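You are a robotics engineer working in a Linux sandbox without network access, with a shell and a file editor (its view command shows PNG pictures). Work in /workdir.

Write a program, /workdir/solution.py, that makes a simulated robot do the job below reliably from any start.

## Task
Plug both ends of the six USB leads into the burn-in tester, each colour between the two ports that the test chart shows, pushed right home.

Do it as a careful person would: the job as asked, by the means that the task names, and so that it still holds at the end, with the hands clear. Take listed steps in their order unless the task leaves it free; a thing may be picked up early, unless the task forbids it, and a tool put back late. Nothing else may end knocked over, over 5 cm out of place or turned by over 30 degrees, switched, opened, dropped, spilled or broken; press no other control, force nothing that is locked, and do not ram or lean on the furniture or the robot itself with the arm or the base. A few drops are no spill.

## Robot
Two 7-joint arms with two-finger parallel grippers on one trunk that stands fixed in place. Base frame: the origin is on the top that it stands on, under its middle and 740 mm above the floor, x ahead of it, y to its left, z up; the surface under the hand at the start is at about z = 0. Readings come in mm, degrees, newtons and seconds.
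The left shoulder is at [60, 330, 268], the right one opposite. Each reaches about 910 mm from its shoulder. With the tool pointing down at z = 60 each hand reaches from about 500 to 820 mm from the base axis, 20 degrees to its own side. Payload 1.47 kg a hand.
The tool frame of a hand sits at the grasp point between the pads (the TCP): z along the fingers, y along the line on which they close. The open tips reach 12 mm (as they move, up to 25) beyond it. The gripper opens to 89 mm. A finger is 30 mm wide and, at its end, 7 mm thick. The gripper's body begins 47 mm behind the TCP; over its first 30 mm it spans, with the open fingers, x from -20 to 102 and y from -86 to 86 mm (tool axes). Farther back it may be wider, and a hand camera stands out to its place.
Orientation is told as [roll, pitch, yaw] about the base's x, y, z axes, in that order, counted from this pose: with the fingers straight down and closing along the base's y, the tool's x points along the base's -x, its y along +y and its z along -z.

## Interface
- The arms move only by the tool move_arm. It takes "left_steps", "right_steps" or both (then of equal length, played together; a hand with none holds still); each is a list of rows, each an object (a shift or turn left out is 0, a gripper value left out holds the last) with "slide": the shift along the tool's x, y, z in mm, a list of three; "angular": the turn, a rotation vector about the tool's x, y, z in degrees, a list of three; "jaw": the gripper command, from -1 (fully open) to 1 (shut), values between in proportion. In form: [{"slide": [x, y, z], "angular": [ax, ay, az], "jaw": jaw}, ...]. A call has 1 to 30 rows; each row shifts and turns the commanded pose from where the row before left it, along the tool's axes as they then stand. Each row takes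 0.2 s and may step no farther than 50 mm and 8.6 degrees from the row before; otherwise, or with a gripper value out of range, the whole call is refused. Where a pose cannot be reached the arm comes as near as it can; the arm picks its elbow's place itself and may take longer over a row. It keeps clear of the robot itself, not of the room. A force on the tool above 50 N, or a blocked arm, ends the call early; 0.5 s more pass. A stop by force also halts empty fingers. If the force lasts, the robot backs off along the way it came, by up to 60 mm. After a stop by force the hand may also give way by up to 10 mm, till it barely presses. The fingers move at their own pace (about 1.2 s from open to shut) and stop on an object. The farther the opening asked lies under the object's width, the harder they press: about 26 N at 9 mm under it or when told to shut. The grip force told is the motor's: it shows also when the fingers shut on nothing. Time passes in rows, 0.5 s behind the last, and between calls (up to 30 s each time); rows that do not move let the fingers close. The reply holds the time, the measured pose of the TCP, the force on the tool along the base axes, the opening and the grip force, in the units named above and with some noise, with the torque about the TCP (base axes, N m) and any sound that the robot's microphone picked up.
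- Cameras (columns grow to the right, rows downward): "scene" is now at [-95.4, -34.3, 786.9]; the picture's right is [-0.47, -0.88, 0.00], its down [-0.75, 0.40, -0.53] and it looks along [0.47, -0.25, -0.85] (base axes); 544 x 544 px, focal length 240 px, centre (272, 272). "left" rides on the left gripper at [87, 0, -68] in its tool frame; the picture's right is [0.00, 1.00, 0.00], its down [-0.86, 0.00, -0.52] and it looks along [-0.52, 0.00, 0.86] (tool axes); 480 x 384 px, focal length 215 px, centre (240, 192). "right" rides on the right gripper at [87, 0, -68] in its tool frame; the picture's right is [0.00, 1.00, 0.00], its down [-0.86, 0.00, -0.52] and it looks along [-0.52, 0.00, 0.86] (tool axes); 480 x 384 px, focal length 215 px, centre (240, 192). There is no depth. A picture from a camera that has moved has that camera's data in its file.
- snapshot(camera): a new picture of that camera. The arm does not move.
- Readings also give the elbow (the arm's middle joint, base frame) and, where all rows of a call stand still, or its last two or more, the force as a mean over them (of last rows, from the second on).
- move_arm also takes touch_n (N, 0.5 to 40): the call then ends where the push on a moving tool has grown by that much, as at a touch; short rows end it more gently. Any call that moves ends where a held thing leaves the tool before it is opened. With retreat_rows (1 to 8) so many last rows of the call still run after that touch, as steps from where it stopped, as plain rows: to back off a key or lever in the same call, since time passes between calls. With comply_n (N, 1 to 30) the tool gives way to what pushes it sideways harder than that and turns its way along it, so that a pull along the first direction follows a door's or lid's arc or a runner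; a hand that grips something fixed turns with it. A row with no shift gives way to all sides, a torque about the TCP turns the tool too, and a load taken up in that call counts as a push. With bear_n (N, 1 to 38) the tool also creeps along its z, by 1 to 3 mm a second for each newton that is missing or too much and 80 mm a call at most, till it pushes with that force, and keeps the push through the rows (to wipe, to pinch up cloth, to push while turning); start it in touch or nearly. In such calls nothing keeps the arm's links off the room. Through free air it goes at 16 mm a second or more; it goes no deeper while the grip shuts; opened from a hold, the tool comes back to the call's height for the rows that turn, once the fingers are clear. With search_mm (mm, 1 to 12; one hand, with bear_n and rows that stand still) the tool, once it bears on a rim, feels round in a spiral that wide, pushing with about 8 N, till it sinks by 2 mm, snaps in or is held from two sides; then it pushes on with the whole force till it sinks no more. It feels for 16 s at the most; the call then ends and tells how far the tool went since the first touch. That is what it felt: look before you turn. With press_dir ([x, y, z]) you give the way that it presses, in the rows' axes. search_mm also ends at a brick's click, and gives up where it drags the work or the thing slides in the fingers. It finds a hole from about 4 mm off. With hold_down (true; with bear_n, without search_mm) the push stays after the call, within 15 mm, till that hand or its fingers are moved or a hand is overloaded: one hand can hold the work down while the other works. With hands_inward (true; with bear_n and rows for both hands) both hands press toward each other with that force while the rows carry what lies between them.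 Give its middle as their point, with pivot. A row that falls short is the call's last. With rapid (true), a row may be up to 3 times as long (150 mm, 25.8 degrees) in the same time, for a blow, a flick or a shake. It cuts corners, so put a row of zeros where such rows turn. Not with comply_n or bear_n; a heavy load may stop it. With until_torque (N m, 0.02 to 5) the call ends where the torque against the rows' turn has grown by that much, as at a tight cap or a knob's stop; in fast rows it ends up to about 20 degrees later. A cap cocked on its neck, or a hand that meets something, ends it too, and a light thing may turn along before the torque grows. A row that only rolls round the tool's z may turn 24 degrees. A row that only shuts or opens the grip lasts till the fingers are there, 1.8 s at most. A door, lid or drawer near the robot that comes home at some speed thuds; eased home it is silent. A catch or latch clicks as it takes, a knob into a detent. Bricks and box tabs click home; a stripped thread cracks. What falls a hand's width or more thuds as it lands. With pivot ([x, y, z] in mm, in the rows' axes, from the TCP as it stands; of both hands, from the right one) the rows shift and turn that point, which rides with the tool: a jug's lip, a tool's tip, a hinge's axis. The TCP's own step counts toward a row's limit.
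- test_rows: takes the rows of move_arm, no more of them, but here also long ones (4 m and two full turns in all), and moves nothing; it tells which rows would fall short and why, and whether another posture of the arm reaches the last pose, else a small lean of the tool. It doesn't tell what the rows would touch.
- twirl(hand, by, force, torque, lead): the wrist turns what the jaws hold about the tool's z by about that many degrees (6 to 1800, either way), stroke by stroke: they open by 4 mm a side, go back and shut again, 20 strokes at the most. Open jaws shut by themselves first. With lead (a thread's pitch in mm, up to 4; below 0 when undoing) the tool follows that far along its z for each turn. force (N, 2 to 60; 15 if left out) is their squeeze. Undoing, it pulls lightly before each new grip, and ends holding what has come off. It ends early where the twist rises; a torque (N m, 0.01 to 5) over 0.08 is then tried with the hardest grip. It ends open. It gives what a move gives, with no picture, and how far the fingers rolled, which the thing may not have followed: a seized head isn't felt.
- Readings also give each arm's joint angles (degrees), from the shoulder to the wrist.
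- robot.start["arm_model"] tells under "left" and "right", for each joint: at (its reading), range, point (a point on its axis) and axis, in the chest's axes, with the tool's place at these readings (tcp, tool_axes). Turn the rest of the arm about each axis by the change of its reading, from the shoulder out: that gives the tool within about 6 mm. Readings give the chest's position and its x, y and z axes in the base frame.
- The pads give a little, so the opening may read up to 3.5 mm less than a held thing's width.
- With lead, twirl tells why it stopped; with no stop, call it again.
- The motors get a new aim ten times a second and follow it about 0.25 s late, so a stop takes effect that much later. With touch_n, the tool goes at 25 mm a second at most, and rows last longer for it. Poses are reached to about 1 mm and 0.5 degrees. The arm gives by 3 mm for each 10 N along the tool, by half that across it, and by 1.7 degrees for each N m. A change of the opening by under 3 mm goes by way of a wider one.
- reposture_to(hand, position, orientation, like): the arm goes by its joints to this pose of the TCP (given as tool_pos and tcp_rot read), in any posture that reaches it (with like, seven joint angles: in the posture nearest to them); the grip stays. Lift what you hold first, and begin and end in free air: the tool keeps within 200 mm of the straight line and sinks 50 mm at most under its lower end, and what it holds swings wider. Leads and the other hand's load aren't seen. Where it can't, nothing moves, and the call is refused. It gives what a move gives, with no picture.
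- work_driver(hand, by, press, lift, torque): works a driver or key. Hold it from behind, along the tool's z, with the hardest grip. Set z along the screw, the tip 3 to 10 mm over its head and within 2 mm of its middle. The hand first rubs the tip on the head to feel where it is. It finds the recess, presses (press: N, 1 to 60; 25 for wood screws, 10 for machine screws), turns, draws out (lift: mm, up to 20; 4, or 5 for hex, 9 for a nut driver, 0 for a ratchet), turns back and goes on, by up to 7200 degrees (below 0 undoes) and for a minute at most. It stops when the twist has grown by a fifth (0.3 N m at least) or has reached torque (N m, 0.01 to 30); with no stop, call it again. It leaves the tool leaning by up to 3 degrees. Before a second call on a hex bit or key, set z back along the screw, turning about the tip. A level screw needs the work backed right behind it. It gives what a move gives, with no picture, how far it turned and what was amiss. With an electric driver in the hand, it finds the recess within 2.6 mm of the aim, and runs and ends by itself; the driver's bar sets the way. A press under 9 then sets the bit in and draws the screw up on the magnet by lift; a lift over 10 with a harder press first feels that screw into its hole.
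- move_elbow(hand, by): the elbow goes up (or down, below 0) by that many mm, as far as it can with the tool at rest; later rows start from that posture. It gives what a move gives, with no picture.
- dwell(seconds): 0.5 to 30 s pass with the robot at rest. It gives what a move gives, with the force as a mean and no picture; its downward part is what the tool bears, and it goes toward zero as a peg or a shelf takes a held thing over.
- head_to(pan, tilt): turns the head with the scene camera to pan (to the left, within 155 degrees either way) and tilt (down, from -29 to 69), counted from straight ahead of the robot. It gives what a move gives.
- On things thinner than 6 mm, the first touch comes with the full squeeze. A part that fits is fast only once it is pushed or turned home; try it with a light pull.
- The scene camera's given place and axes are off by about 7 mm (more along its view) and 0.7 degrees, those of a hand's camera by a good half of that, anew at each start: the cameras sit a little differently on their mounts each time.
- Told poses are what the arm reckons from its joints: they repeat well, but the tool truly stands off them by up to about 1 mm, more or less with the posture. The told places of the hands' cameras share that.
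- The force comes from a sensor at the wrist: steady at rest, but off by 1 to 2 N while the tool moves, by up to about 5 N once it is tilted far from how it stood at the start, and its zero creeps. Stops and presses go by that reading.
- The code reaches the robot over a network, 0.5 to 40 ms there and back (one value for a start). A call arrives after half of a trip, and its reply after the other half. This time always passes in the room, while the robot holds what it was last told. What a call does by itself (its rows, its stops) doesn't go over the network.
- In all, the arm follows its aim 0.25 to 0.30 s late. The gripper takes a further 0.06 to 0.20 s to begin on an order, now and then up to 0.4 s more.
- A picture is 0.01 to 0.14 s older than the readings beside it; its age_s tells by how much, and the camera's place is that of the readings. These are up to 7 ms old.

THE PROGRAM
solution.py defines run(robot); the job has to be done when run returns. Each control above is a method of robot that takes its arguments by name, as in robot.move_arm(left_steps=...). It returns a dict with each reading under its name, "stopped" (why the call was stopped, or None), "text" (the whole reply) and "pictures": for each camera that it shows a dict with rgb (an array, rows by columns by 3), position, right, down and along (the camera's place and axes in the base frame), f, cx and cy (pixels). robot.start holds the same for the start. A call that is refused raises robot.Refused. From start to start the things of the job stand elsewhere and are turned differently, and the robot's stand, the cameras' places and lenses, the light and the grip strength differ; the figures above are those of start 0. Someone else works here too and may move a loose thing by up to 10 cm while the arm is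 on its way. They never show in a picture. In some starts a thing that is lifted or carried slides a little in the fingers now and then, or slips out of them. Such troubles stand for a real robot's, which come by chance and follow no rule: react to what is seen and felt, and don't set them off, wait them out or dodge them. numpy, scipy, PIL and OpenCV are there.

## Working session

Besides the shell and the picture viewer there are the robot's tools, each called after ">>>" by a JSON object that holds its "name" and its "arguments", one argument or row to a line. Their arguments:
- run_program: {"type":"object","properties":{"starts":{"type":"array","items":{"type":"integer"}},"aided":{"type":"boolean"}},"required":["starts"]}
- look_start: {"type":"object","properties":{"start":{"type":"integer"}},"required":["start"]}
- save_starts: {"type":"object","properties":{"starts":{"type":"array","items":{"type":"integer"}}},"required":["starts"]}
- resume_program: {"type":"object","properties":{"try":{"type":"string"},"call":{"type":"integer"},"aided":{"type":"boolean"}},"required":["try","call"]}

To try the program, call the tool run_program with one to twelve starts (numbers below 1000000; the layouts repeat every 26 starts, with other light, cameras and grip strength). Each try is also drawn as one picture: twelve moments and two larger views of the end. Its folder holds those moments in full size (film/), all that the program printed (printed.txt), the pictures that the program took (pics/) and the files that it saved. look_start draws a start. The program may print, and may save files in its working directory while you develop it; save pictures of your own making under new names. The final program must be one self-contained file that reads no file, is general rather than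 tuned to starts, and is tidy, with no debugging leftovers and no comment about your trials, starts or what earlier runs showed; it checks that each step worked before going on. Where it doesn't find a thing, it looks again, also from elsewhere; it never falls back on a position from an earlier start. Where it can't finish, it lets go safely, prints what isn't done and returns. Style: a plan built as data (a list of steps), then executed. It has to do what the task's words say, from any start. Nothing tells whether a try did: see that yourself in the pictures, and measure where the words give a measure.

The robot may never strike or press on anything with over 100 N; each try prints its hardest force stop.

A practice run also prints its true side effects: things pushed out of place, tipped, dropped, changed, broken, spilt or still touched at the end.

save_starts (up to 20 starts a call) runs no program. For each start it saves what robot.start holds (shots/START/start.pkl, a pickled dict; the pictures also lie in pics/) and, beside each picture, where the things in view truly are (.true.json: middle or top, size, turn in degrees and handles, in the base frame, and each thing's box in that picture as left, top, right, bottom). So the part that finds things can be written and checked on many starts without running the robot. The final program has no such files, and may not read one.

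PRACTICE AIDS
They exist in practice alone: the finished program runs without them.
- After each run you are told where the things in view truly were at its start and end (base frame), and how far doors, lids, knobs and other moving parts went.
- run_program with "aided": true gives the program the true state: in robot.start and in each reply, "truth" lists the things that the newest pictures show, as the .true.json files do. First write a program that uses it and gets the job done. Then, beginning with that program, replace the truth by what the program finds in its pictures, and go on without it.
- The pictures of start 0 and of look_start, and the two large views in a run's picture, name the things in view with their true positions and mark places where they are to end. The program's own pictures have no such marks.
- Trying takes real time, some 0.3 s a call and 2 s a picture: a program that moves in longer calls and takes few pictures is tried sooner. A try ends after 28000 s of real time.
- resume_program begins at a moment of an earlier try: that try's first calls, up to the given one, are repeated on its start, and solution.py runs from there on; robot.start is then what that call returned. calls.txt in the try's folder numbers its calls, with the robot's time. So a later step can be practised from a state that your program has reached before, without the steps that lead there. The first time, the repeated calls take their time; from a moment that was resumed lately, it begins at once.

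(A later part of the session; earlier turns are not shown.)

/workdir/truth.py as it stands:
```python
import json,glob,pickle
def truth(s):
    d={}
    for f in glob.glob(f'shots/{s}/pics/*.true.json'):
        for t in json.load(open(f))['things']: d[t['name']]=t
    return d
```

```bash
cd /workdir; cat src/p6b_plugs.py src/p7_survey.py
```

```text
# ---------------------------------------------------------------- seeing a plug
# A plug's pose has its origin where the shell leaves the body, x toward the tip and y across the width.

def box_edges(size, middle, skip_rear=False):
    """Points along a box's edges, with the normals of the two faces that meet there."""
    rows, half = [], np.array(size) / 2
    for along, (a, b) in zip((X, Y, Z), ((Y, Z), (X, Z), (X, Y))):
        count = max(1, round(size @ along / 3))
        for first, second in ((s * a, t * b) for s in (-1, 1) for t in (-1, 1)):
            if not (skip_rear and first[0] < 0):
                rows += [(middle * X + half * (first + second + k * along), first, second) for k in (np.arange(count) * 2 + 1) / count - 1]
    return np.float32(rows).transpose(1, 0, 2)


class PlugShape:
    def __init__(self, kind):
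        length = kind.body[0]
        body, shell = box_edges(np.array(kind.body) - 2, -length / 2), box_edges(kind.shell, kind.shell[0] / 2, True)
        self.kind, self.on_body = kind, np.r_[np.ones(body.shape[1]), np.zeros(shell.shape[1])].astype(np.float32)
        self.points, self.first, self.second = np.concatenate([body, shell], 1)
        self.tail = np.float32([(-length - d, 0, 0) for d in (2.5, 5, 7.5, 10)])
        self.radii = np.float32(np.r_[self.on_body, np.repeat([3.0, 2.8, 2.6, 2.4], 2)])    # of the edges and the tail
        self.girth = len(self.points) / 2 + 8
        self.core = np.float32([(-length * a, kind.body[1] * b, 0) for a in (0.15, 0.38, 0.62, 0.85) for b in (-0.3, 0, 0.3)])


SHAPES = {kind: PlugShape(kind) for kind in (WIDE, SLIM)}


class Evidence:
    """A picture prepared for judging poses of a plug of one colour."""

    def __init__(self, view, like):
        self.view, self.like = view, like
        image = np.dstack([np.log(view.rgb + 12), like]).astype(np.float32)
        self.images = {reach: cv2.GaussianBlur(image, (0, 0), 0.6 * reach) for reach in (3.0, 1.7, 1.0)}

    def score(self, shape, places, axes, reach):
        """For each pose, how well its edges and its colour agree with the picture, about 0 to 1."""
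        view = self.view
        axes, places = (view.pose.R.T @ axes).astype(np.float32), view.pose.into(places).astype(np.float32)
        eye = -np.einsum("ni,nij->nj", places, axes)

        def project(points):
            local = axes @ points.T + places[..., None]
            return (local[:, 0] + 1j * local[:, 1]) * (np.float32(view.f) / local[:, 2]) + np.complex64(complex(*view.centre))

        def read(image, pixels):
            return cv2.remap(image, np.ascontiguousarray(pixels, np.complex64).view(np.float32).reshape(*pixels.shape, 2), None, cv2.INTER_LINEAR)

        a, b = ((eye @ n.T - (shape.points * n).sum(1)) / norm(eye)[:, None] for n in (shape.first, shape.second))
        pixels, tail = project(shape.points), project(shape.tail)
        run = project(shape.points + np.cross(shape.first, shape.second)) - pixels
        scale, across = np.float32(view.f) / places[:, 2:], 1j * np.exp(1j * np.angle(tail[:, :1] - tail[:, -1:]))
        sides = np.tile(np.hstack([across, -across]), len(shape.tail))
        outline, length, on_body = (np.hstack([part, np.ones(sides.shape, np.float32)])
                                    for part in (a * b < 0, np.minimum(np.abs(run) / scale, 1), shape.on_body + 0 * a))
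        crease = np.hstack([ramp(np.minimum(a, b), 0.12, 0.35), np.zeros(sides.shape, np.float32)])
        outward = np.hstack([1j * np.sign(a) * run / (np.abs(run) + 1e-6), sides])
        pixels = np.hstack([pixels, tail.repeat(2, 1)]) + outward * outline * scale * shape.radii
        step = read(self.images[reach], pixels - reach * outward) - read(self.images[reach], pixels + reach * outward)
        contrast = np.sqrt(np.einsum("nki,nki->nk", step[..., :3], step[..., :3]))
        edge = contrast / (contrast + 0.35)
        agreement = outline * (edge - 0.3 + on_body * (0.5 * step[..., 3] - 0.1)) + 0.5 * crease * (edge - 0.25)
        core = project(shape.core)
        filled = 0.4 + (np.sqrt(read(self.like, core)) - 0.4) * read(view.free, core)
        return ((0.15 * outline + (agreement - 0.15 * outline) * read(view.free, pixels)) * length).sum(1) / shape.girth + 0.25 * filled.mean(1)


def plug_places(evidence, points, count):
    """Those of a block of points (planes, rows, columns) that the pictures show inside a plug-sized spot."""
    answers, flat = [], points.reshape(-1, *points.shape[2:])
    for item in evidence:
        scale = item.view.f / norm(points.mean((0, 1, 2)) - item.view.pose.p)
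        spot = cv2.GaussianBlur(item.like, (0, 0), 4.5 * scale) - 0.6 * cv2.GaussianBlur(item.like, (0, 0), 14 * scale)
        answers.append(np.where(item.view.shows(flat), item.view.sample(flat, spot), 0.15).reshape(points.shape[:3]))
    answer = 0.3 * np.min(answers, 0) + 0.7 * np.mean(answers, 0)
    peaks = (answer == ndimage.maximum_filter(answer, 7)) & (answer > max(0.16, 0.6 * answer.max()))
    return points[peaks][np.argsort(-answer[peaks])][:count]


def lowest_point(kind, places, axes):
    """The height of the lowest corner for poses of a plug."""
    rise = axes[..., 2, :]
    return places[..., 2] + np.minimum(-rise[..., 0] * kind.body[0] - np.abs(rise) @ kind.body, rise[..., 0] * kind.shell[0] - np.abs(rise) @ kind.shell) / 2


def climb(merit, kind, places, axes, stages, freedom=np.ones(6)):
    """Improves poses by ever finer random trials; a stage is (poses kept, rounds, mm, pixels). Gives the best and its merit."""
    random, middle, trials = np.random.default_rng(0), kind.body[0] * 0.4, 48
    centres, merits = places - axes[..., 0] * middle, merit(places, axes, stages[0][3])
    shares = np.log(9.5 / np.arange(1, 10))
    for keep, rounds, mm, reach in stages:
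        chosen, merits = [], merits.copy()
        while len(chosen) < keep and merits.max() > -9:
            chosen.append(np.argmax(merits))
            merits[(np.abs(np.einsum("nij,ij->nj", axes, axes[chosen[-1]])).min(1) > np.cos(mm / 5)) & (axes[..., 0] @ axes[chosen[-1], :, 0] > 0)
                   & (norm(centres - centres[chosen[-1]]) < 2 * mm)] = -10
        centres, axes = centres[chosen], axes[chosen]
        spread = np.tile(np.diag(mm * freedom * (1, 1, 1, 0.1, 0.07, 0.07) + 1e-6) ** 2, (len(chosen), 1, 1))
        for _ in range(rounds):
            moves = random.normal(size=(len(chosen), trials, 6)) @ np.linalg.cholesky(spread).transpose(0, 2, 1)
            turned = (axes[:, None] @ Rotation.from_rotvec(moves[..., 3:].reshape(-1, 3)).as_matrix().reshape(-1, trials, 3, 3)).reshape(-1, 3, 3)
            shifted = (centres[:, None] + moves[..., :3] @ axes.transpose(0, 2, 1)).reshape(-1, 3)
            order = np.argsort(-merit(shifted + turned[..., 0] * middle, turned, reach).reshape(-1, trials))
            best = np.take_along_axis(moves, order[:, :len(shares), None], 1)
            move = shares @ best / shares.sum()
            spread = 0.6 * spread + 0.4 * np.einsum("k,nki,nkj->nij", shares / shares.sum(), best, best)
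            centres, axes = centres + np.einsum("nij,nj->ni", axes, move[:, :3]), axes @ Rotation.from_rotvec(move[:, 3:]).as_matrix()
        merits = merit(centres + axes[..., 0] * middle, axes, reach)
    i = np.argmax(merits)
    return Pose(centres[i] + axes[i, :, 0] * middle, axes[i]), float(merits[i])


def plug_turns(dips, rolls):
    return np.array([turn(Z, yaw) @ turn(Y, dip) @ turn(X, roll) for dip, every in dips for yaw in range(0, 360, every) for roll in rolls])


LYING = plug_turns(((-25, 30), (0, 15), (25, 20), (50, 30), (75, 60)), (-45, 0, 45, 90))
HANGING = plug_turns(((55, 30), (72, 60), (90, 360)), range(0, 180, 30))


def find_plug(evidence, kind, points, turns, flatness):
    """A plug among some points: its pose, z upward, and its merit. `flatness` is the bonus for lying flat."""
    def merit(places, axes, reach):
        low = lowest_point(kind, places, axes) + 1
        return np.mean([item.score(SHAPES[kind], places, axes, reach) for item in evidence], 0) - 0.03 * np.maximum(-low - 1, 0) \
            - 0.03 * ramp(low, 1, 5) - flatness * np.tanh(4 * norm(axes[:, :2, 2]))

    spots = plug_places(evidence, points, 3)
    if not len(spots):
        return None, 0.0
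    axes = np.tile(turns, (len(spots), 1, 1))
    places = spots.repeat(len(turns), 0) + axes[..., 0] * kind.body[0] / 2
    pose, best = climb(merit, kind, places, axes, ((24, 6, 2.5, 3.0), (12, 12, 1.4, 1.7), (6, 18, 0.8, 1.0)))
    return (pose if pose.R[2, 2] > 0 else pose @ Pose(R=turn(X, 180))), best


# ---------------------------------------------------------------- getting to know the workplace

class Bench:
    """The workplace as the right hand's camera finds it."""

    def __init__(self, robot):
        self.robot = robot
        self.mat, _ = find_mat([View(picture) for picture in robot.start["pictures"].values()])
        self.room = Room(self.mat[1] - 347, self.mat[1] + 307, floor=60.0, chart=chart_pose(self.mat + 180 * X))
        self.arm = Arm(robot, self.room)
        self.left = LeftHand(self.arm)
        self.columns = None

    def photograph(self, choices):
        """Takes pictures from the first of some series of poses that the arm has room for."""
        for poses in choices:
            try:
                self.arm.go(poses[0], (poses, replace(self.room, shy=True)))
            except NoWay:
                continue
            views = [self.arm.look()]
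            for pose in poses[1:]:
                self.arm.move(pose, mm=48, settle=2)
                views.append(self.arm.look())
            return views
        raise NoWay("no room for the camera")

    def read_chart(self):
        for aside in (0, 60, -60):
            middle = self.room.chart.out((0, 170, 0))
            view, = self.photograph([sight(middle, 300, 0, slant, aside)] for slant in (35, 20, 5))
            chart, score = find_chart(view, self.mat + 190 * X)
            self.columns = read_chart(view, chart) if score > 0.5 else None
            if self.columns:
                self.room.chart = chart
                return
        raise Trouble("the chart cannot be read")

    def find_tester(self):
        self.arm.grip(0)
        self.arm.shift(max(0, 390 - self.arm.aim.p[2]) * Z)
        for place in (self.mat, self.mat + 120 * Y, self.mat - 120 * Y):
            view, = self.photograph([sight(place, 400, 0, slant)] for slant in (-10, -25))
            tester, score = search_tester(view, place, 170, range(-150, -29, 3))
            if score > 0.4:
                self.room.tester, self.room.floor = tester, 0.0
                return
        raise Trouble("the tester is not to be seen")

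    def calibrate(self):
        """Finds how the camera sits on the hand, from the tester's marks seen from several sides."""
        views = []
        for distance, facing, slant, aside in ((200, 0, -30, 0), (170, 0, 15, 0), (160, 50, -5, 40), (190, 90, -20, 0),
                                               (160, -50, -5, -40), (190, -90, -20, 0), (260, 0, -10, 0)):
            try:
                views += self.photograph([[sight(self.room.tester.p, distance, facing, slant, aside)]])
            except NoWay:
                continue
        tester = self.room.tester
        for _ in range(2):
            tester, self.arm.mount, agree = fit_tester(views, tester, self.arm.mount)
        if agree < 40:
            raise Trouble("the tester's marks are not clear")
        self.room.tester, self.tint = tester, camera_tint(views, self.mat)

    def evidence(self, view, colour):
        view.bench = bench_pixels(view, self.room)
        return Evidence(view, likeness(view, colour, self.tint, 40))

    def survey_leads(self, colours):
        views = []
        for offset in ((200, 170), (30, 170), (-150, 170), (-150, -170), (30, -170), (200, -170)):
            try:
                views += self.photograph([sight(self.mat + (*offset, 0), 320, 0, slant, aside)] for slant in (0, -15, -30, -40) for aside in (0, -60))
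            except NoWay:
                continue
        for view in views:
            view.bench = bench_pixels(view, self.room)
        return find_leads(views, colours, self.tint, self.room, self.mat)

    def locate_plug(self, colour, kind, views, near, reach, heights, turns=LYING, flatness=0.0):
        span = np.arange(-reach, reach + 1, 2.0)
        points = np.stack([grid(span + near[0], span + near[1], z) for z in np.arange(*heights, 2.0)])
        return find_plug([self.evidence(view, colour) for view in views], kind, points, turns, flatness)

    def views_of(self, target, distance, slants, count, height=FREE_HEIGHT):
        """Pictures of a place from several directions, at these angles from the vertical."""
        arm, shy, outward = self.arm, replace(self.room, shy=True), heading(target - self.arm.model.base)
        choices, views, taken = [], [], []
        for slant, side in product(slants, range(0, 360, 30)):
            direction = turn(Z, outward + side) @ turn(Y, slant) @ Z
            if self.room.distance(target + np.outer(np.arange(20, distance, 10), direction)).min() < 5:
                continue
            for far, facing, lean in product((1, 1.3), (0, -35, 35, -70, 70), (0, -15, 15, -30)):
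                axes = hand_axes(outward + facing, lean)
                right, down, along = -direction @ axes @ CAMERA_AXES
                pose = Pose(target + far * distance * direction - axes @ CAMERA_PLACE, axes)
                if abs(right) < 0.7 * along and -0.6 * along < down < 0.4 * abs(right) - 0.12 * along and shy.takes_hand(pose, arm.opening):
                    choices.append((pose, direction, 40 * far + abs(facing) / 10))

        def merit(choice):
            pose, direction, cost = choice
            return min([50] + [60 * norm(direction - other) for other in taken]) - cost - np.dot(arm.aim.gap(pose), (0.02, 0.1))

        while choices and len(views) < count:
            choices.sort(key=merit, reverse=True)
            chosen = next((choice for choice in choices[:40] if arm.grade(([choice[0]], shy)) >= 3), None)
            try:
                if chosen:
                    arm.move(chosen[0], mm=48, settle=2)
                else:
                    chosen = choices[0]
                    arm.go(chosen[0], height=height, least=3)
            except NoWay:
                choices = [choice for choice in choices if norm(choice[0].p - chosen[0].p) > 25]
                continue
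            views.append(arm.look())
            taken.append(chosen[1])
            choices = [choice for choice in choices if norm(choice[1] - chosen[1]) > 0.25]
        if len(views) < 2:
            raise NoWay("no room for the camera")
        return views
```

```bash
cd /workdir; cat src/p6a_leads.py src/p5_room.py; cat logs.py show.py trc.py; ls runs | tail -12
```

```text
# ---------------------------------------------------------------- seeing the leads

def ramp(x, low, high):
    return np.clip((x - low) / (high - low), 0, 1)


def camera_tint(views, mat):
    """The colour cast of a camera, from the grey mat."""
    points = mat + grid(np.arange(-160, 161, 8.0), np.arange(-270, 271, 8.0))
    rgb = np.concatenate([view.sample(points)[view.shows(points)] for view in views]) + 1
    return np.median(rgb / rgb[:, 1:2], axis=0).astype(np.float32)


def bench_pixels(view, room):
    """1 where a picture shows the bench's top, 0 where the hand, the tester, the chart or the wall is before it."""
    rays = view.ray(grid(np.arange(view.rgb.shape[1]), np.arange(view.rgb.shape[0]))[..., :2]).astype(np.float32)
    hidden = (rays[..., 2] > -0.1) | (view.pose.p[1] - rays[..., 1] * view.pose.p[2] / np.minimum(rays[..., 2], -0.1) < room.wall_y + 8)
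    for pose, low, high in ((room.tester, (-121.5, -61.5, -50), (121.5, 61.5, 1)), (room.chart, (-213, -4, -3), (213, 310, 1))):
        origin, local = pose.into(view.pose.p), rays @ pose.R + 1e-9
        a, b = (low - origin) / local, (high - origin) / local
        hidden |= np.maximum(np.minimum(a, b).max(2), 0) < np.maximum(a, b).min(2)
    return view.free * ~hidden


def likeness(view, colour, tint, size):
    """How much each pixel looks like a lead of that colour, 0 to 1; `size` pixels is about a plug's length."""
    rgb = cv2.GaussianBlur(view.rgb, (0, 0), 0.6)
    rgb = rgb / (1 + (tint - 1) * ramp(rgb.min(2, keepdims=True), 250, 215))
    r, g, b = np.moveaxis(rgb / (rgb.max(2, keepdims=True) + 8), -1, 0)
    if colour == "red":
        like = ramp(r - g - 0.7 * np.abs(g - b), 0.14, 0.42)
    elif colour == "yellow":
        like = ramp(np.minimum(g - b - 1.3 * (r - g), 2 * (r - g) + 0.3), 0.04, 0.26) * ramp(r - b, 0.15, 0.35)
    elif colour == "green":
        like = ramp(g - np.maximum(r, b) - 0.4 * np.maximum(b - r, 0), 0.06, 0.24)
    elif colour == "blue":
        like = ramp(b - np.maximum(r, g), 0.03, 0.3)
    else:
        light, square = rgb[..., 1] + 4, np.ones((int(size), int(size)))
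        wipe, stricter = (cv2.MORPH_OPEN, np.maximum) if colour == "white" else (cv2.MORPH_CLOSE, np.minimum)
        filled = light[tuple(ndimage.distance_transform_edt(view.bench == 0, None, False, True))]
        usual = cv2.medianBlur(np.minimum(filled, 255).astype(np.uint8), 2 * int(size) + 1) + 0.5
        ground = np.where(view.bench > 0, stricter(usual, cv2.morphologyEx(filled, wipe, square)), cv2.morphologyEx(light, wipe, square))
        tinted = np.maximum.reduce([r - b, 2 * (b - r), 2 * (g - r), 1.5 * (r - g)])
        like = ramp(tinted, 0.45, 0.22) * ramp(light / ground, *((1.08, 1.4) if colour == "white" else (0.9, 0.62)))
    return (like * view.free).astype(np.float32)


@dataclass
class Lead:
    """A loose lead as it lies: its cable from the slim to the wide plug, and the plugs' rough poses by kind."""
    colour: str
    path: np.ndarray
    plugs: dict
    shown: np.ndarray    # how well the colour shows along the path


def plug_pattern(kind, angle, step):
    """Weights that answer to a plug lying flat with that heading, and not to a mere cable or patch."""
    x, y, _ = np.moveaxis(grid(*[np.arange(-36, 36.1, step)] * 2) @ turn(Z, angle), -1, 0)
    length, width, _ = np.array(kind.body) / 2
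    body = np.maximum(np.abs(x) - length, np.abs(y) - width)
    tail = np.maximum(np.abs(x + length + 9) - 9, np.abs(y) - 2.5)
    inside = ramp(body, 1, -1) + ramp(tail, 1, -1) * ramp(body, -1, 1)
    around = ramp(np.minimum(body, tail - 1), 1, 3) * ramp(np.minimum(body, tail), 9, 7) * (np.abs(y) > 4)
    return (inside / inside.sum() - around / around.sum()).astype(np.float32)


def find_lead(colour, like, seen, points):
    """The lead in a map of its colour's likeness over bench points, or None. It may run on where nothing is seen."""
    step, (rows, columns) = points[0, 1, 0] - points[0, 0, 0], like.shape
    angles = np.arange(0, 360, 15)
    answers = {kind: np.stack([cv2.filter2D(like, -1, plug_pattern(kind, a, step)).ravel() for a in angles]) for kind in (SLIM, WIDE)}
    best = {kind: answer.max(0) for kind, answer in answers.items()}
    plug = np.maximum(best[SLIM], best[WIDE])
    cost = np.where(seen, 1.1 - np.minimum(2 * like, 0.8 + 0.2 * like), 0.4).ravel()
    index, hops = np.arange(like.size).reshape(like.shape)[2:-2, 2:-2].ravel(), []
    for down, right in ((0, 1), (1, 0), (1, 1), (1, -1), (1, 2), (1, -2), (2, 1), (2, -1)):
        other = index + down * columns + right
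        hops.append((np.hypot(down, right) * step * (cost[index] + cost[other]) / 2, index, other))
    weights, first, second = map(np.concatenate, zip(*hops))
    graph, flat = sparse.csr_matrix((weights, (first, second)), (like.size, like.size)), points.reshape(-1, 3)
    peaks = np.flatnonzero((plug == ndimage.maximum_filter(plug.reshape(rows, columns), 15).ravel()) & (plug > 0.25))
    found = []
    for start in peaks[np.argsort(-plug[peaks])][:4]:
        spent, before = dijkstra(graph, False, start, True, limit=160)
        before = np.where(before < 0, np.arange(like.size), before)
        length, back = norm(flat - flat[before]), before
        for _ in range(9):
            length, back = length + length[back], back[back]
        merit = plug[start] + np.where(seen.ravel(), plug, 0.1) - spent / 130 - np.maximum(np.abs(length - 272) - 12, 0) / 60
        trail = [int(np.argmax(merit))]
        while trail[-1] != start:
            trail.append(before[trail[-1]])
        found.append((merit.max(), trail))
    if not found or max(found)[0] < 0:
        return None
    trail = max(found)[1]
    if best[WIDE][trail[0]] - 0.7 * best[SLIM][trail[0]] > best[WIDE][trail[-1]] - 0.7 * best[SLIM][trail[-1]]:
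        trail.reverse()
    path = ndimage.gaussian_filter1d(flat[trail], 2, axis=0, mode="nearest")
    plugs = {kind: Pose(flat[trail[end]], turn(Z, heading(path[end] - path[inner]))) for kind, end, inner in ((SLIM, 0, 9), (WIDE, -1, -10))}
    return Lead(colour, path, plugs, like.ravel()[trail])


def find_leads(views, colours, tint, room, mat):
    """The loose leads of some colours, from pictures of the whole bench."""
    points = grid(np.arange(-30, mat[0] + 340, 2.0), np.arange(room.wall_y, room.clutter_y + 90, 2.0), 4.0)
    weights = [(view.sample(points, view.bench) > 0.99) * (300 / norm(points - view.pose.p)) ** 6 for view in views]
    total, leads = sum(weights), {}
    for colour in colours:
        like = sum(weight * view.sample(points, likeness(view, colour, tint, 22)) for view, weight in zip(views, weights))
        lead = find_lead(colour, (like / (total + 1e-3)).astype(np.float32), total > 0.01, points)
        if lead is not None:
            leads[colour] = lead
    return leads


def find_mat(views):
    """The middle of the grey work mat, from the edges that it and the green mat make with the wooden bench."""
    step, (depth, width) = 3.0, MAT_SIZE / 2
    xs, ys = np.arange(-150, 900, step), np.arange(-1100, 900, step)
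    x, y, _ = np.moveaxis(grid(np.arange(-210, 210.1, step), np.arange(-600, 600.1, step)), -1, 0)
    wood = (y > -width - 54) & ~((np.abs(x) < depth) & ((np.abs(y) < width) | (y > width + 22)))
    pattern, scores = np.gradient(cv2.GaussianBlur(wood.astype(np.float32), (0, 0), 1.5)), 0
    for view in views:
        rgb = view.sample(grid(xs, ys)) + 10
        shown = cv2.erode(view.sample(grid(xs, ys), view.free), np.ones((7, 7)))
        warmth = cv2.GaussianBlur(np.log(rgb[..., 0] / rgb[..., 2]), (0, 0), 1)
        for slope, wanted in zip(np.gradient(warmth), pattern):
            scores = scores + cv2.matchTemplate(np.clip(slope, -0.15, 0.15) * shown, wanted, cv2.TM_CCORR)
    score, (column, row) = peak(scores)
    return np.array([xs[0] + 210 + column * step, ys[0] + 600 + row * step, 0.0]), score


CHART_COLUMNS = (np.arange(6) - 2.5) * 61.0
CHART_ROWS = {WIDE: (244.0, 221.5), SLIM: (134.0, 155.0)}    # heights of a row's labels and of its coloured blocks


def chart_pose(foot, angle=0.0):
    return Pose(foot, turn(Z, angle - 90) @ turn(X, 90 - CHART_LEAN))


def find_chart(view, near):
    """The chart's pose, from its two rows of labels, and how well they match (0 to 1)."""
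    ink = np.zeros((640, 1440), np.uint8)
    for kind, (height, _) in CHART_ROWS.items():
        for u, label in zip(CHART_COLUMNS, kind.labels):
            strokes = [np.int32((np.array(stroke) * 1.22 + (u + 180, height - 106)) * 4) for stroke in GLYPHS[label]]
            cv2.polylines(ink, strokes, False, 255, 15)
    ink = cv2.GaussianBlur(ink.astype(np.float32), (0, 0), 6)[::8, ::8]
    rows = np.flatnonzero(ink.max(1) > 20)
    points, found = grid(np.arange(-300, 300, 2.0), 106 + 2.0 * rows), []
    for back in np.arange(-60, 61, 2.0):
        for angle in np.arange(-8, 8.1, 1.0):
            pose = chart_pose(near + back * X, angle)
            light = view.sample(pose.out(points)).max(2) + 10
            score, (column, _) = peak(cv2.matchTemplate(-light / cv2.blur(light, (31, 1)), ink[rows], cv2.TM_CCOEFF_NORMED))
            found.append((pose.shifted(pose.R[:, 0] * (2 * column - 120)), score))
    return max(found, key=lambda pair: pair[1])


def read_chart(view, chart):
    """For each colour and kind of plug the column of its port, or None if the picture leaves a doubt."""
    inks = np.log([(1.5, 0.38, 0.36), (1.6, 1.3, 0.45), (0.38, 0.9, 0.48), (0.38, 0.62, 1.1), (1.6, 1.5, 1.45), (0.33, 0.32, 0.32)])
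    ports = {}
    for kind, (label_height, height) in CHART_ROWS.items():
        patch = grid(np.arange(-5, 5.1), np.arange(-1.5, 1.6))
        blocks = [chart.out(patch + (u, height, 0)) for u in CHART_COLUMNS]
        grounds = [chart.out(patch + (u + 24, label_height, 0)) for u in CHART_COLUMNS]
        if not all(view.shows(points).all() for points in blocks + grounds):
            return None
        seen = np.log([view.sample(a).mean((0, 1)) / view.sample(b).mean((0, 1)) + 0.05 for a, b in zip(blocks, grounds)])
        unlike = norm(inks[:, None] - seen)
        columns = linear_sum_assignment(unlike)[1]
        if (unlike.argmin(0)[columns] != np.arange(6)).any():
            return None
        ports.update({(colour, kind): int(column) for colour, column in zip(COLOURS, columns)})
    return ports


import pickle,glob
from lib import *
def load(prefix):
    run=sorted(glob.glob('runs/%s'%prefix) or glob.glob('runs/%s*'%prefix))[-1]; L=[]
    with open(run+'/log.pkls','rb') as f:
        while True:
            try: L.append(pickle.load(f))
            except EOFError: break
    files=sorted(glob.glob(run+'/pics/*_right.png'),key=lambda f:int(f.split('/')[-1].split('_')[0]))[-len(L):]
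    for d,f in zip(L,files):
        if d['pictures']['right']['rgb'] is None: d['pictures']['right']=Lazy(d['pictures']['right'],file=f)
    return L
class Lazy(dict):
    def __getitem__(s,k): return cv2.imread(s.get('file'))[...,::-1].copy() if k=='rgb' else s.get(k)
def view(d,mount=None):
    v=View(d['pictures']['right'],d['shift'],d['mount'] if mount is None else mount)
    v.free=np.unpackbits(d['free']).reshape(384,480).astype(np.float32); return v
def room(d):
    r=Room(d['wall'],d['wall']+654,0.,Pose(*d['chart']),d['tester'] and Pose(*d['tester']),d['plugged']); return r
def save(f,im): cv2.imwrite(f,np.clip(im[...,::-1] if im.ndim==3 else im,0,255).astype(np.uint8))
np.set_printoptions(precision=1, suppress=True, linewidth=200)
import sys
from logs import *
L=load(sys.argv[1])
cols=int(sys.argv[2]);s=float(sys.argv[3]); idx=[]
for a in sys.argv[4:]:
    if ':' in a: i,j=a.split(':'); idx+=list(range(len(L)))[int(i or 0):int(j) if j else None]
    elif a.lstrip('-').isdigit(): idx.append(int(a)%len(L))
    else: idx+=[k for k,d in enumerate(L) if a in d['tag']]
ims=[]
for k in idx or range(len(L)):
    d=L[k];im=d['pictures']['right']['rgb'][...,::-1].copy()
    im=cv2.resize(im,(int(480*s),int(384*s)),interpolation=cv2.INTER_CUBIC if s>=1 else cv2.INTER_AREA)
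    cv2.putText(im,f"{k} {d['tag']}",(3,14),0,.5,(255,0,255),1); ims.append(im)
while len(ims)%cols: ims.append(ims[0]*0)
cv2.imwrite('tmp/a.png',np.vstack([np.hstack(ims[i:i+cols]) for i in range(0,len(ims),cols)]))
import sys,re,glob
for l in open(sorted(glob.glob('runs/%s'%sys.argv[1]))[-1]+'/trace.txt'):
    l=re.sub(r"\.\d\b","",l) if len(sys.argv)<3 else l
    l=l.replace("'right_steps'","n").replace("'position': ","").replace("'orientation': ","").replace(", ",",").replace("move_arm","mv").replace("'","")
    print(l.rstrip()[:230])
014_start7
015_start1
015_start10
016_start10
016_start2
016_start7
017_start0
018_start1
018_start7
019_start1
019_start10
019_start7
```

View /workdir/start0/pics/000_scene.png

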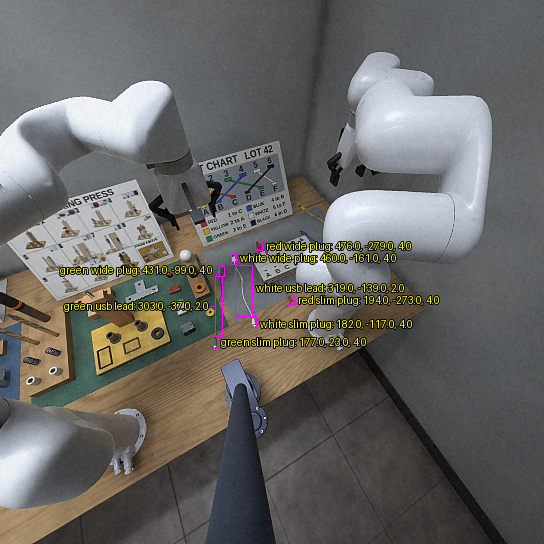

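```bash
cd /workdir; export OMP_NUM_THREADS=1 OPENBLAS_NUM_THREADS=1; cat t_leads.py layouts.py | head -70; cat src/p4_tester.py | sed -n 40,133p; ls tmp | head -50; ls runs/019_start10 runs/019_start10/film
```

```text
from logs import *
import sys,time
COL={'red':(255,0,0),'yellow':(255,255,0),'green':(0,255,0),'blue':(0,128,255),'white':(255,255,255),'black':(255,0,255)}
def show(V,leads,mat,R):
    pts=grid(np.arange(mat[0]+340,mat[0]-340,-1.6),np.arange(mat[1]+380,mat[1]-380,-1.6),4).transpose(1,0,2)
    W=[(v.sample(pts,v.bench)>0.99)*(300/norm(pts-v.pose.p))**6 for v in V]
    im=(sum(w[...,None]*v.sample(pts) for v,w in zip(V,W))/(sum(W)[...,None]+1e-3)).astype(np.uint8).copy()
    P=lambda p:np.int32(np.c_[(mat[1]+380-p[:,1])/1.6,(mat[0]+340-p[:,0])/1.6])
    for c,l in leads.items():
        for q in P(l.path[::5]): cv2.circle(im,q.tolist(),1,COL[c])
        for k,p in l.plugs.items(): cv2.circle(im,P(p.p[None])[0].tolist(),13 if k is WIDE else 8,COL[c])
    return im
if __name__=='__main__':
  ims=[]
  for run in sorted(glob.glob('runs/'+sys.argv[1]+'*')):
    A=load(run[5:]); L=[d for d in A if d['tag'].startswith('over')][:6]; V=[view(d) for d in L]
    if not L: continue
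    T={t['name']:t for d in A for t in d['truth'] or []}; R=room(L[0]); t=time.time()
    for v in V: v.bench=bench_pixels(v,R)
    mat=np.array([R.chart.p[0]-188,R.wall_y+347,0]); tint=camera_tint(V,mat)
    leads=find_leads(V,COLOURS,tint,R,mat); out=[]
    for c in COLOURS:
        for k in (WIDE,SLIM):
            g=T.get(f'{c} {k.name} plug')
            out.append('--' if c not in leads else '?' if not g else '%d/%d'%(norm(leads[c].plugs[k].p+toward(g['yaw']+(90 if k is WIDE else -90))*k.shell[0]/2-g['centre']),wrap(heading(leads[c].plugs[k].R[:,0])-g['yaw']-(90 if k is WIDE else -90))))
    print(run,round(time.time()-t,1),*out); ims.append(show(V,leads,mat,R))
  while len(ims)%4: ims.append(ims[0]*0)
  save('tmp/a.png',np.vstack([np.hstack([cv2.resize(i,(475,425)) for i in ims[i:i+4]]) for i in range(0,len(ims),4)]))
import numpy as np, cv2, sys
from truth import truth
COL={'red':(40,40,220),'yellow':(0,200,230),'green':(40,160,40),'blue':(220,90,30),'white':(255,255,255),'black':(0,0,0)}
def draw(s,k=0.42):
    T=truth(s); W,H=int(900*k),int(760*k)
    im=np.full((H,W,3),160,np.uint8)
    P=lambda x,y:(int((100-y)*k),int((720-x)*k))
    def box(t,c,sz=None):
        a=np.radians(t['yaw']); sx,sy=(sz or t['size'])[:2]
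        pts=[P(t['centre'][0]+u*sx/2*np.cos(a)-v*sy/2*np.sin(a),t['centre'][1]+u*sx/2*np.sin(a)+v*sy/2*np.cos(a)) for u,v in((1,1),(1,-1),(-1,-1),(-1,1))]
        cv2.polylines(im,[np.array(pts)],True,c,1)
    for n,t in T.items():
        if 'plug' in n or 'lead' in n: continue
        if 'size' in t and 'yaw' in t and 'centre' in t: box(t,(120,0,120) if 'tester' in n else (80,80,80))
    for c,col in COL.items():
        w=T.get(c+' wide plug'); l=T.get(c+' slim plug')
        if w is None and l is None: continue
        a=np.radians((w or l)['yaw']+90); d=np.array([np.cos(a),np.sin(a)])*282
        pw=np.array(w['centre'][:2]) if w else np.array(l['centre'][:2])+d
        ps=np.array(l['centre'][:2]) if l else pw-d
        cv2.line(im,P(*pw),P(*ps),col,1,cv2.LINE_AA); cv2.circle(im,P(*pw),5,col,-1); cv2.circle(im,P(*ps),3,col,-1)
    cv2.circle(im,P(60,-330),int(63*k),(60,60,60),2)
    cv2.putText(im,str(s),(3,16),0,.6,(0,0,0),2)
    cv2.rectangle(im,(0,0),(W-1,H-1),(0,0,0))
    return im
if __name__=='__main__':
    ims=[draw(s) for s in range(26) if s!=17]
    cv2.imwrite('tmp/b.png',np.vstack([np.hstack(ims[i:i+5]) for i in range(0,25,5)]))
        half = np.array(kind.shell[1:]) / 2 + 0.6
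        for u, label in zip(PORT_COLUMNS, kind.labels):
            strokes = [pixels(np.array(stroke) + (u, np.sign(kind.row) * LABEL_ROW)) for stroke in GLYPHS[label]]
            cv2.polylines(ink, strokes, False, 255, int(3.1 * fine))
            cv2.rectangle(ink, pixels((u, kind.row) - half).tolist(), pixels((u, kind.row) + half).tolist(), 255, -1)
    every = int(round(fine / scale))
    return np.ascontiguousarray(cv2.GaussianBlur(ink.astype(np.float32) / 255, (0, 0), blur * fine)[::every, ::every])


COARSE_FACE, FINE_FACE = draw_face(0.5, 2.0), draw_face(2, 0.6)


def inkiness(rgb, size):
    """0 on a plain ground and toward 1 on dark marks narrower than `size` pixels."""
    light = rgb.max(2)
    ground = cv2.morphologyEx(cv2.blur(light, (3, 3)), cv2.MORPH_CLOSE, np.ones((size, size), np.uint8))
    return np.clip(1 - (light + 8) / (ground + 8), 0, 1)


def peak(scores):
    """The best score and its column and row, to a fraction of a pixel."""
    _, best, _, (c, r) = cv2.minMaxLoc(scores)
    place = np.array([c, r], float)
    if 0 < c < scores.shape[1] - 1 and 0 < r < scores.shape[0] - 1:
        for axis, (a, b) in enumerate(((scores[r, c - 1], scores[r, c + 1]), (scores[r - 1, c], scores[r + 1, c]))):
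            place[axis] += 0.5 * (b - a) / max(2 * best - a - b, 1e-6)
    return best, place


def search_tester(view, centre, reach, headings):
    """The tester's rough pose within reach of a place, and how well it matches (0 to 1)."""
    span = np.arange(-reach - 130, reach + 130.1, 2.0)
    points = grid(span + centre[0], span + centre[1], TESTER_SIZE[2])
    ink = cv2.GaussianBlur(inkiness(view.sample(points), 7) * cv2.erode(view.sample(points, view.free), np.ones((5, 5))), (0, 0), 0.8)
    middle, found = (len(span) - 1) / 2, []
    for angle in headings:
        turned = cv2.warpAffine(ink, cv2.getRotationMatrix2D((middle, middle), float(angle), 1), ink.shape)
        turned[::7, ::7] += 0.05    # keeps blank stretches from matching by chance
        score, place = peak(cv2.matchTemplate(turned, COARSE_FACE, cv2.TM_CCOEFF_NORMED))
        offset = turn(Z, angle) @ np.r_[(place - middle) * 2 + TESTER_SIZE[:2] / 2, 0]
        found.append((Pose(offset + (centre[0], centre[1], TESTER_SIZE[2]), turn(Z, angle)), score))
    return max(found, key=lambda pair: pair[1])


def match_marks(view, tester, reach):
    """Labels and ports found within reach of where they should be: their places on the tester and their pixels."""
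    scale, margin = 2, 12
    points = tester.out(face_grid(scale, margin))
    ink, shown = inkiness(view.sample(points), 19), view.shows(points)
    places, pixels = [], []
    for u in PORT_COLUMNS:
        for v, half_u, half_v in ((LABEL_ROW, 11, 11), (-LABEL_ROW, 11, 11), (WIDE.row, 10, 6), (SLIM.row, 9, 5)):
            c, r = int((u - half_u + 120) * scale), int((v - half_v + 60) * scale)
            w, h, spare = 2 * half_u * scale + 1, 2 * half_v * scale + 1, reach * scale
            c1, r1 = c + margin * scale, r + margin * scale
            if not shown[r1:r1 + h, c1:c1 + w].all():
                continue
            window = ink[r1 - spare:r1 + h + spare, c1 - spare:c1 + w + spare]
            score, place = peak(cv2.matchTemplate(window, FINE_FACE[r:r + h, c:c + w], cv2.TM_CCOEFF_NORMED))
            if score > (0.78 if half_v > 10 else 0.88) and np.abs(place - spare).max() < spare and window.max() > 0.3:
                places.append((u, v, 0.0))
                pixels.append(view.project(tester.out(np.r_[(u, v) + (place - spare) / scale, 0])))
    return np.reshape(places, (-1, 3)), np.reshape(pixels, (-1, 2))


def fit_tester(views, tester, mount=None):
    """Refines the tester's pose on its marks, and the camera's mount with it if one is given.

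    Gives the pose, the mount and the number of marks that agree.
    """
    free_mount, agree = mount is not None, 0
    for reach in (8, 3):
        marks = [match_marks(view, tester, reach) for view in views]
        if sum(len(places) for places, _ in marks) < 4:
            return tester, mount, 0

        def misses(x):
            pose = tester.nudged(x[:6])
            if free_mount:
                for view in views:
                    view.pose = view.told.nudged(x[6:])
            return np.concatenate([view.project(pose.out(places)) - pixels for view, (places, pixels) in zip(views, marks)])

        def residuals(x):
            pose = tester.nudged(x[:6])
            upright = np.r_[(pose.p[2] - TESTER_SIZE[2] - 0.3) / 0.8, pose.R[:2, 2] / 0.006]
            return np.r_[misses(x).ravel() / 0.3, upright, x[6:] / np.repeat([4.0, 0.5], 3)[:len(x) - 6]]

        x = least_squares(residuals, np.r_[np.zeros(6), mount if free_mount else []], loss="soft_l1", f_scale=1.5).x
        agree = int((norm(misses(x)) < 1.2).sum())
        tester, mount = tester.nudged(x[:6]), x[6:] if free_mount else None
    return tester, mount, agree


a.png
b.png
e1.py
l.py
mosaics.png
p2_old.py
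p3_old.py
p6_old.py
plug_all.txt
plug_flat.txt
rp.py
runs/019_start10:
calls.txt
film
film.png
log.pkls
pics
printed.txt
solution.py
trace.txt

runs/019_start10/film:
00_0s.png
01_11s.png
02_29s.png
03_41s.png
04_54s.png
05_71s.png
06_85s.png
07_103s.png
08_116s.png
09_134s.png
10_159s.png
11_172s.png
```

```bash
cd /workdir; export OMP_NUM_THREADS=1 OPENBLAS_NUM_THREADS=1; python show.py 019_start10 4 0.8 -16:
```

```text
(no output)
```

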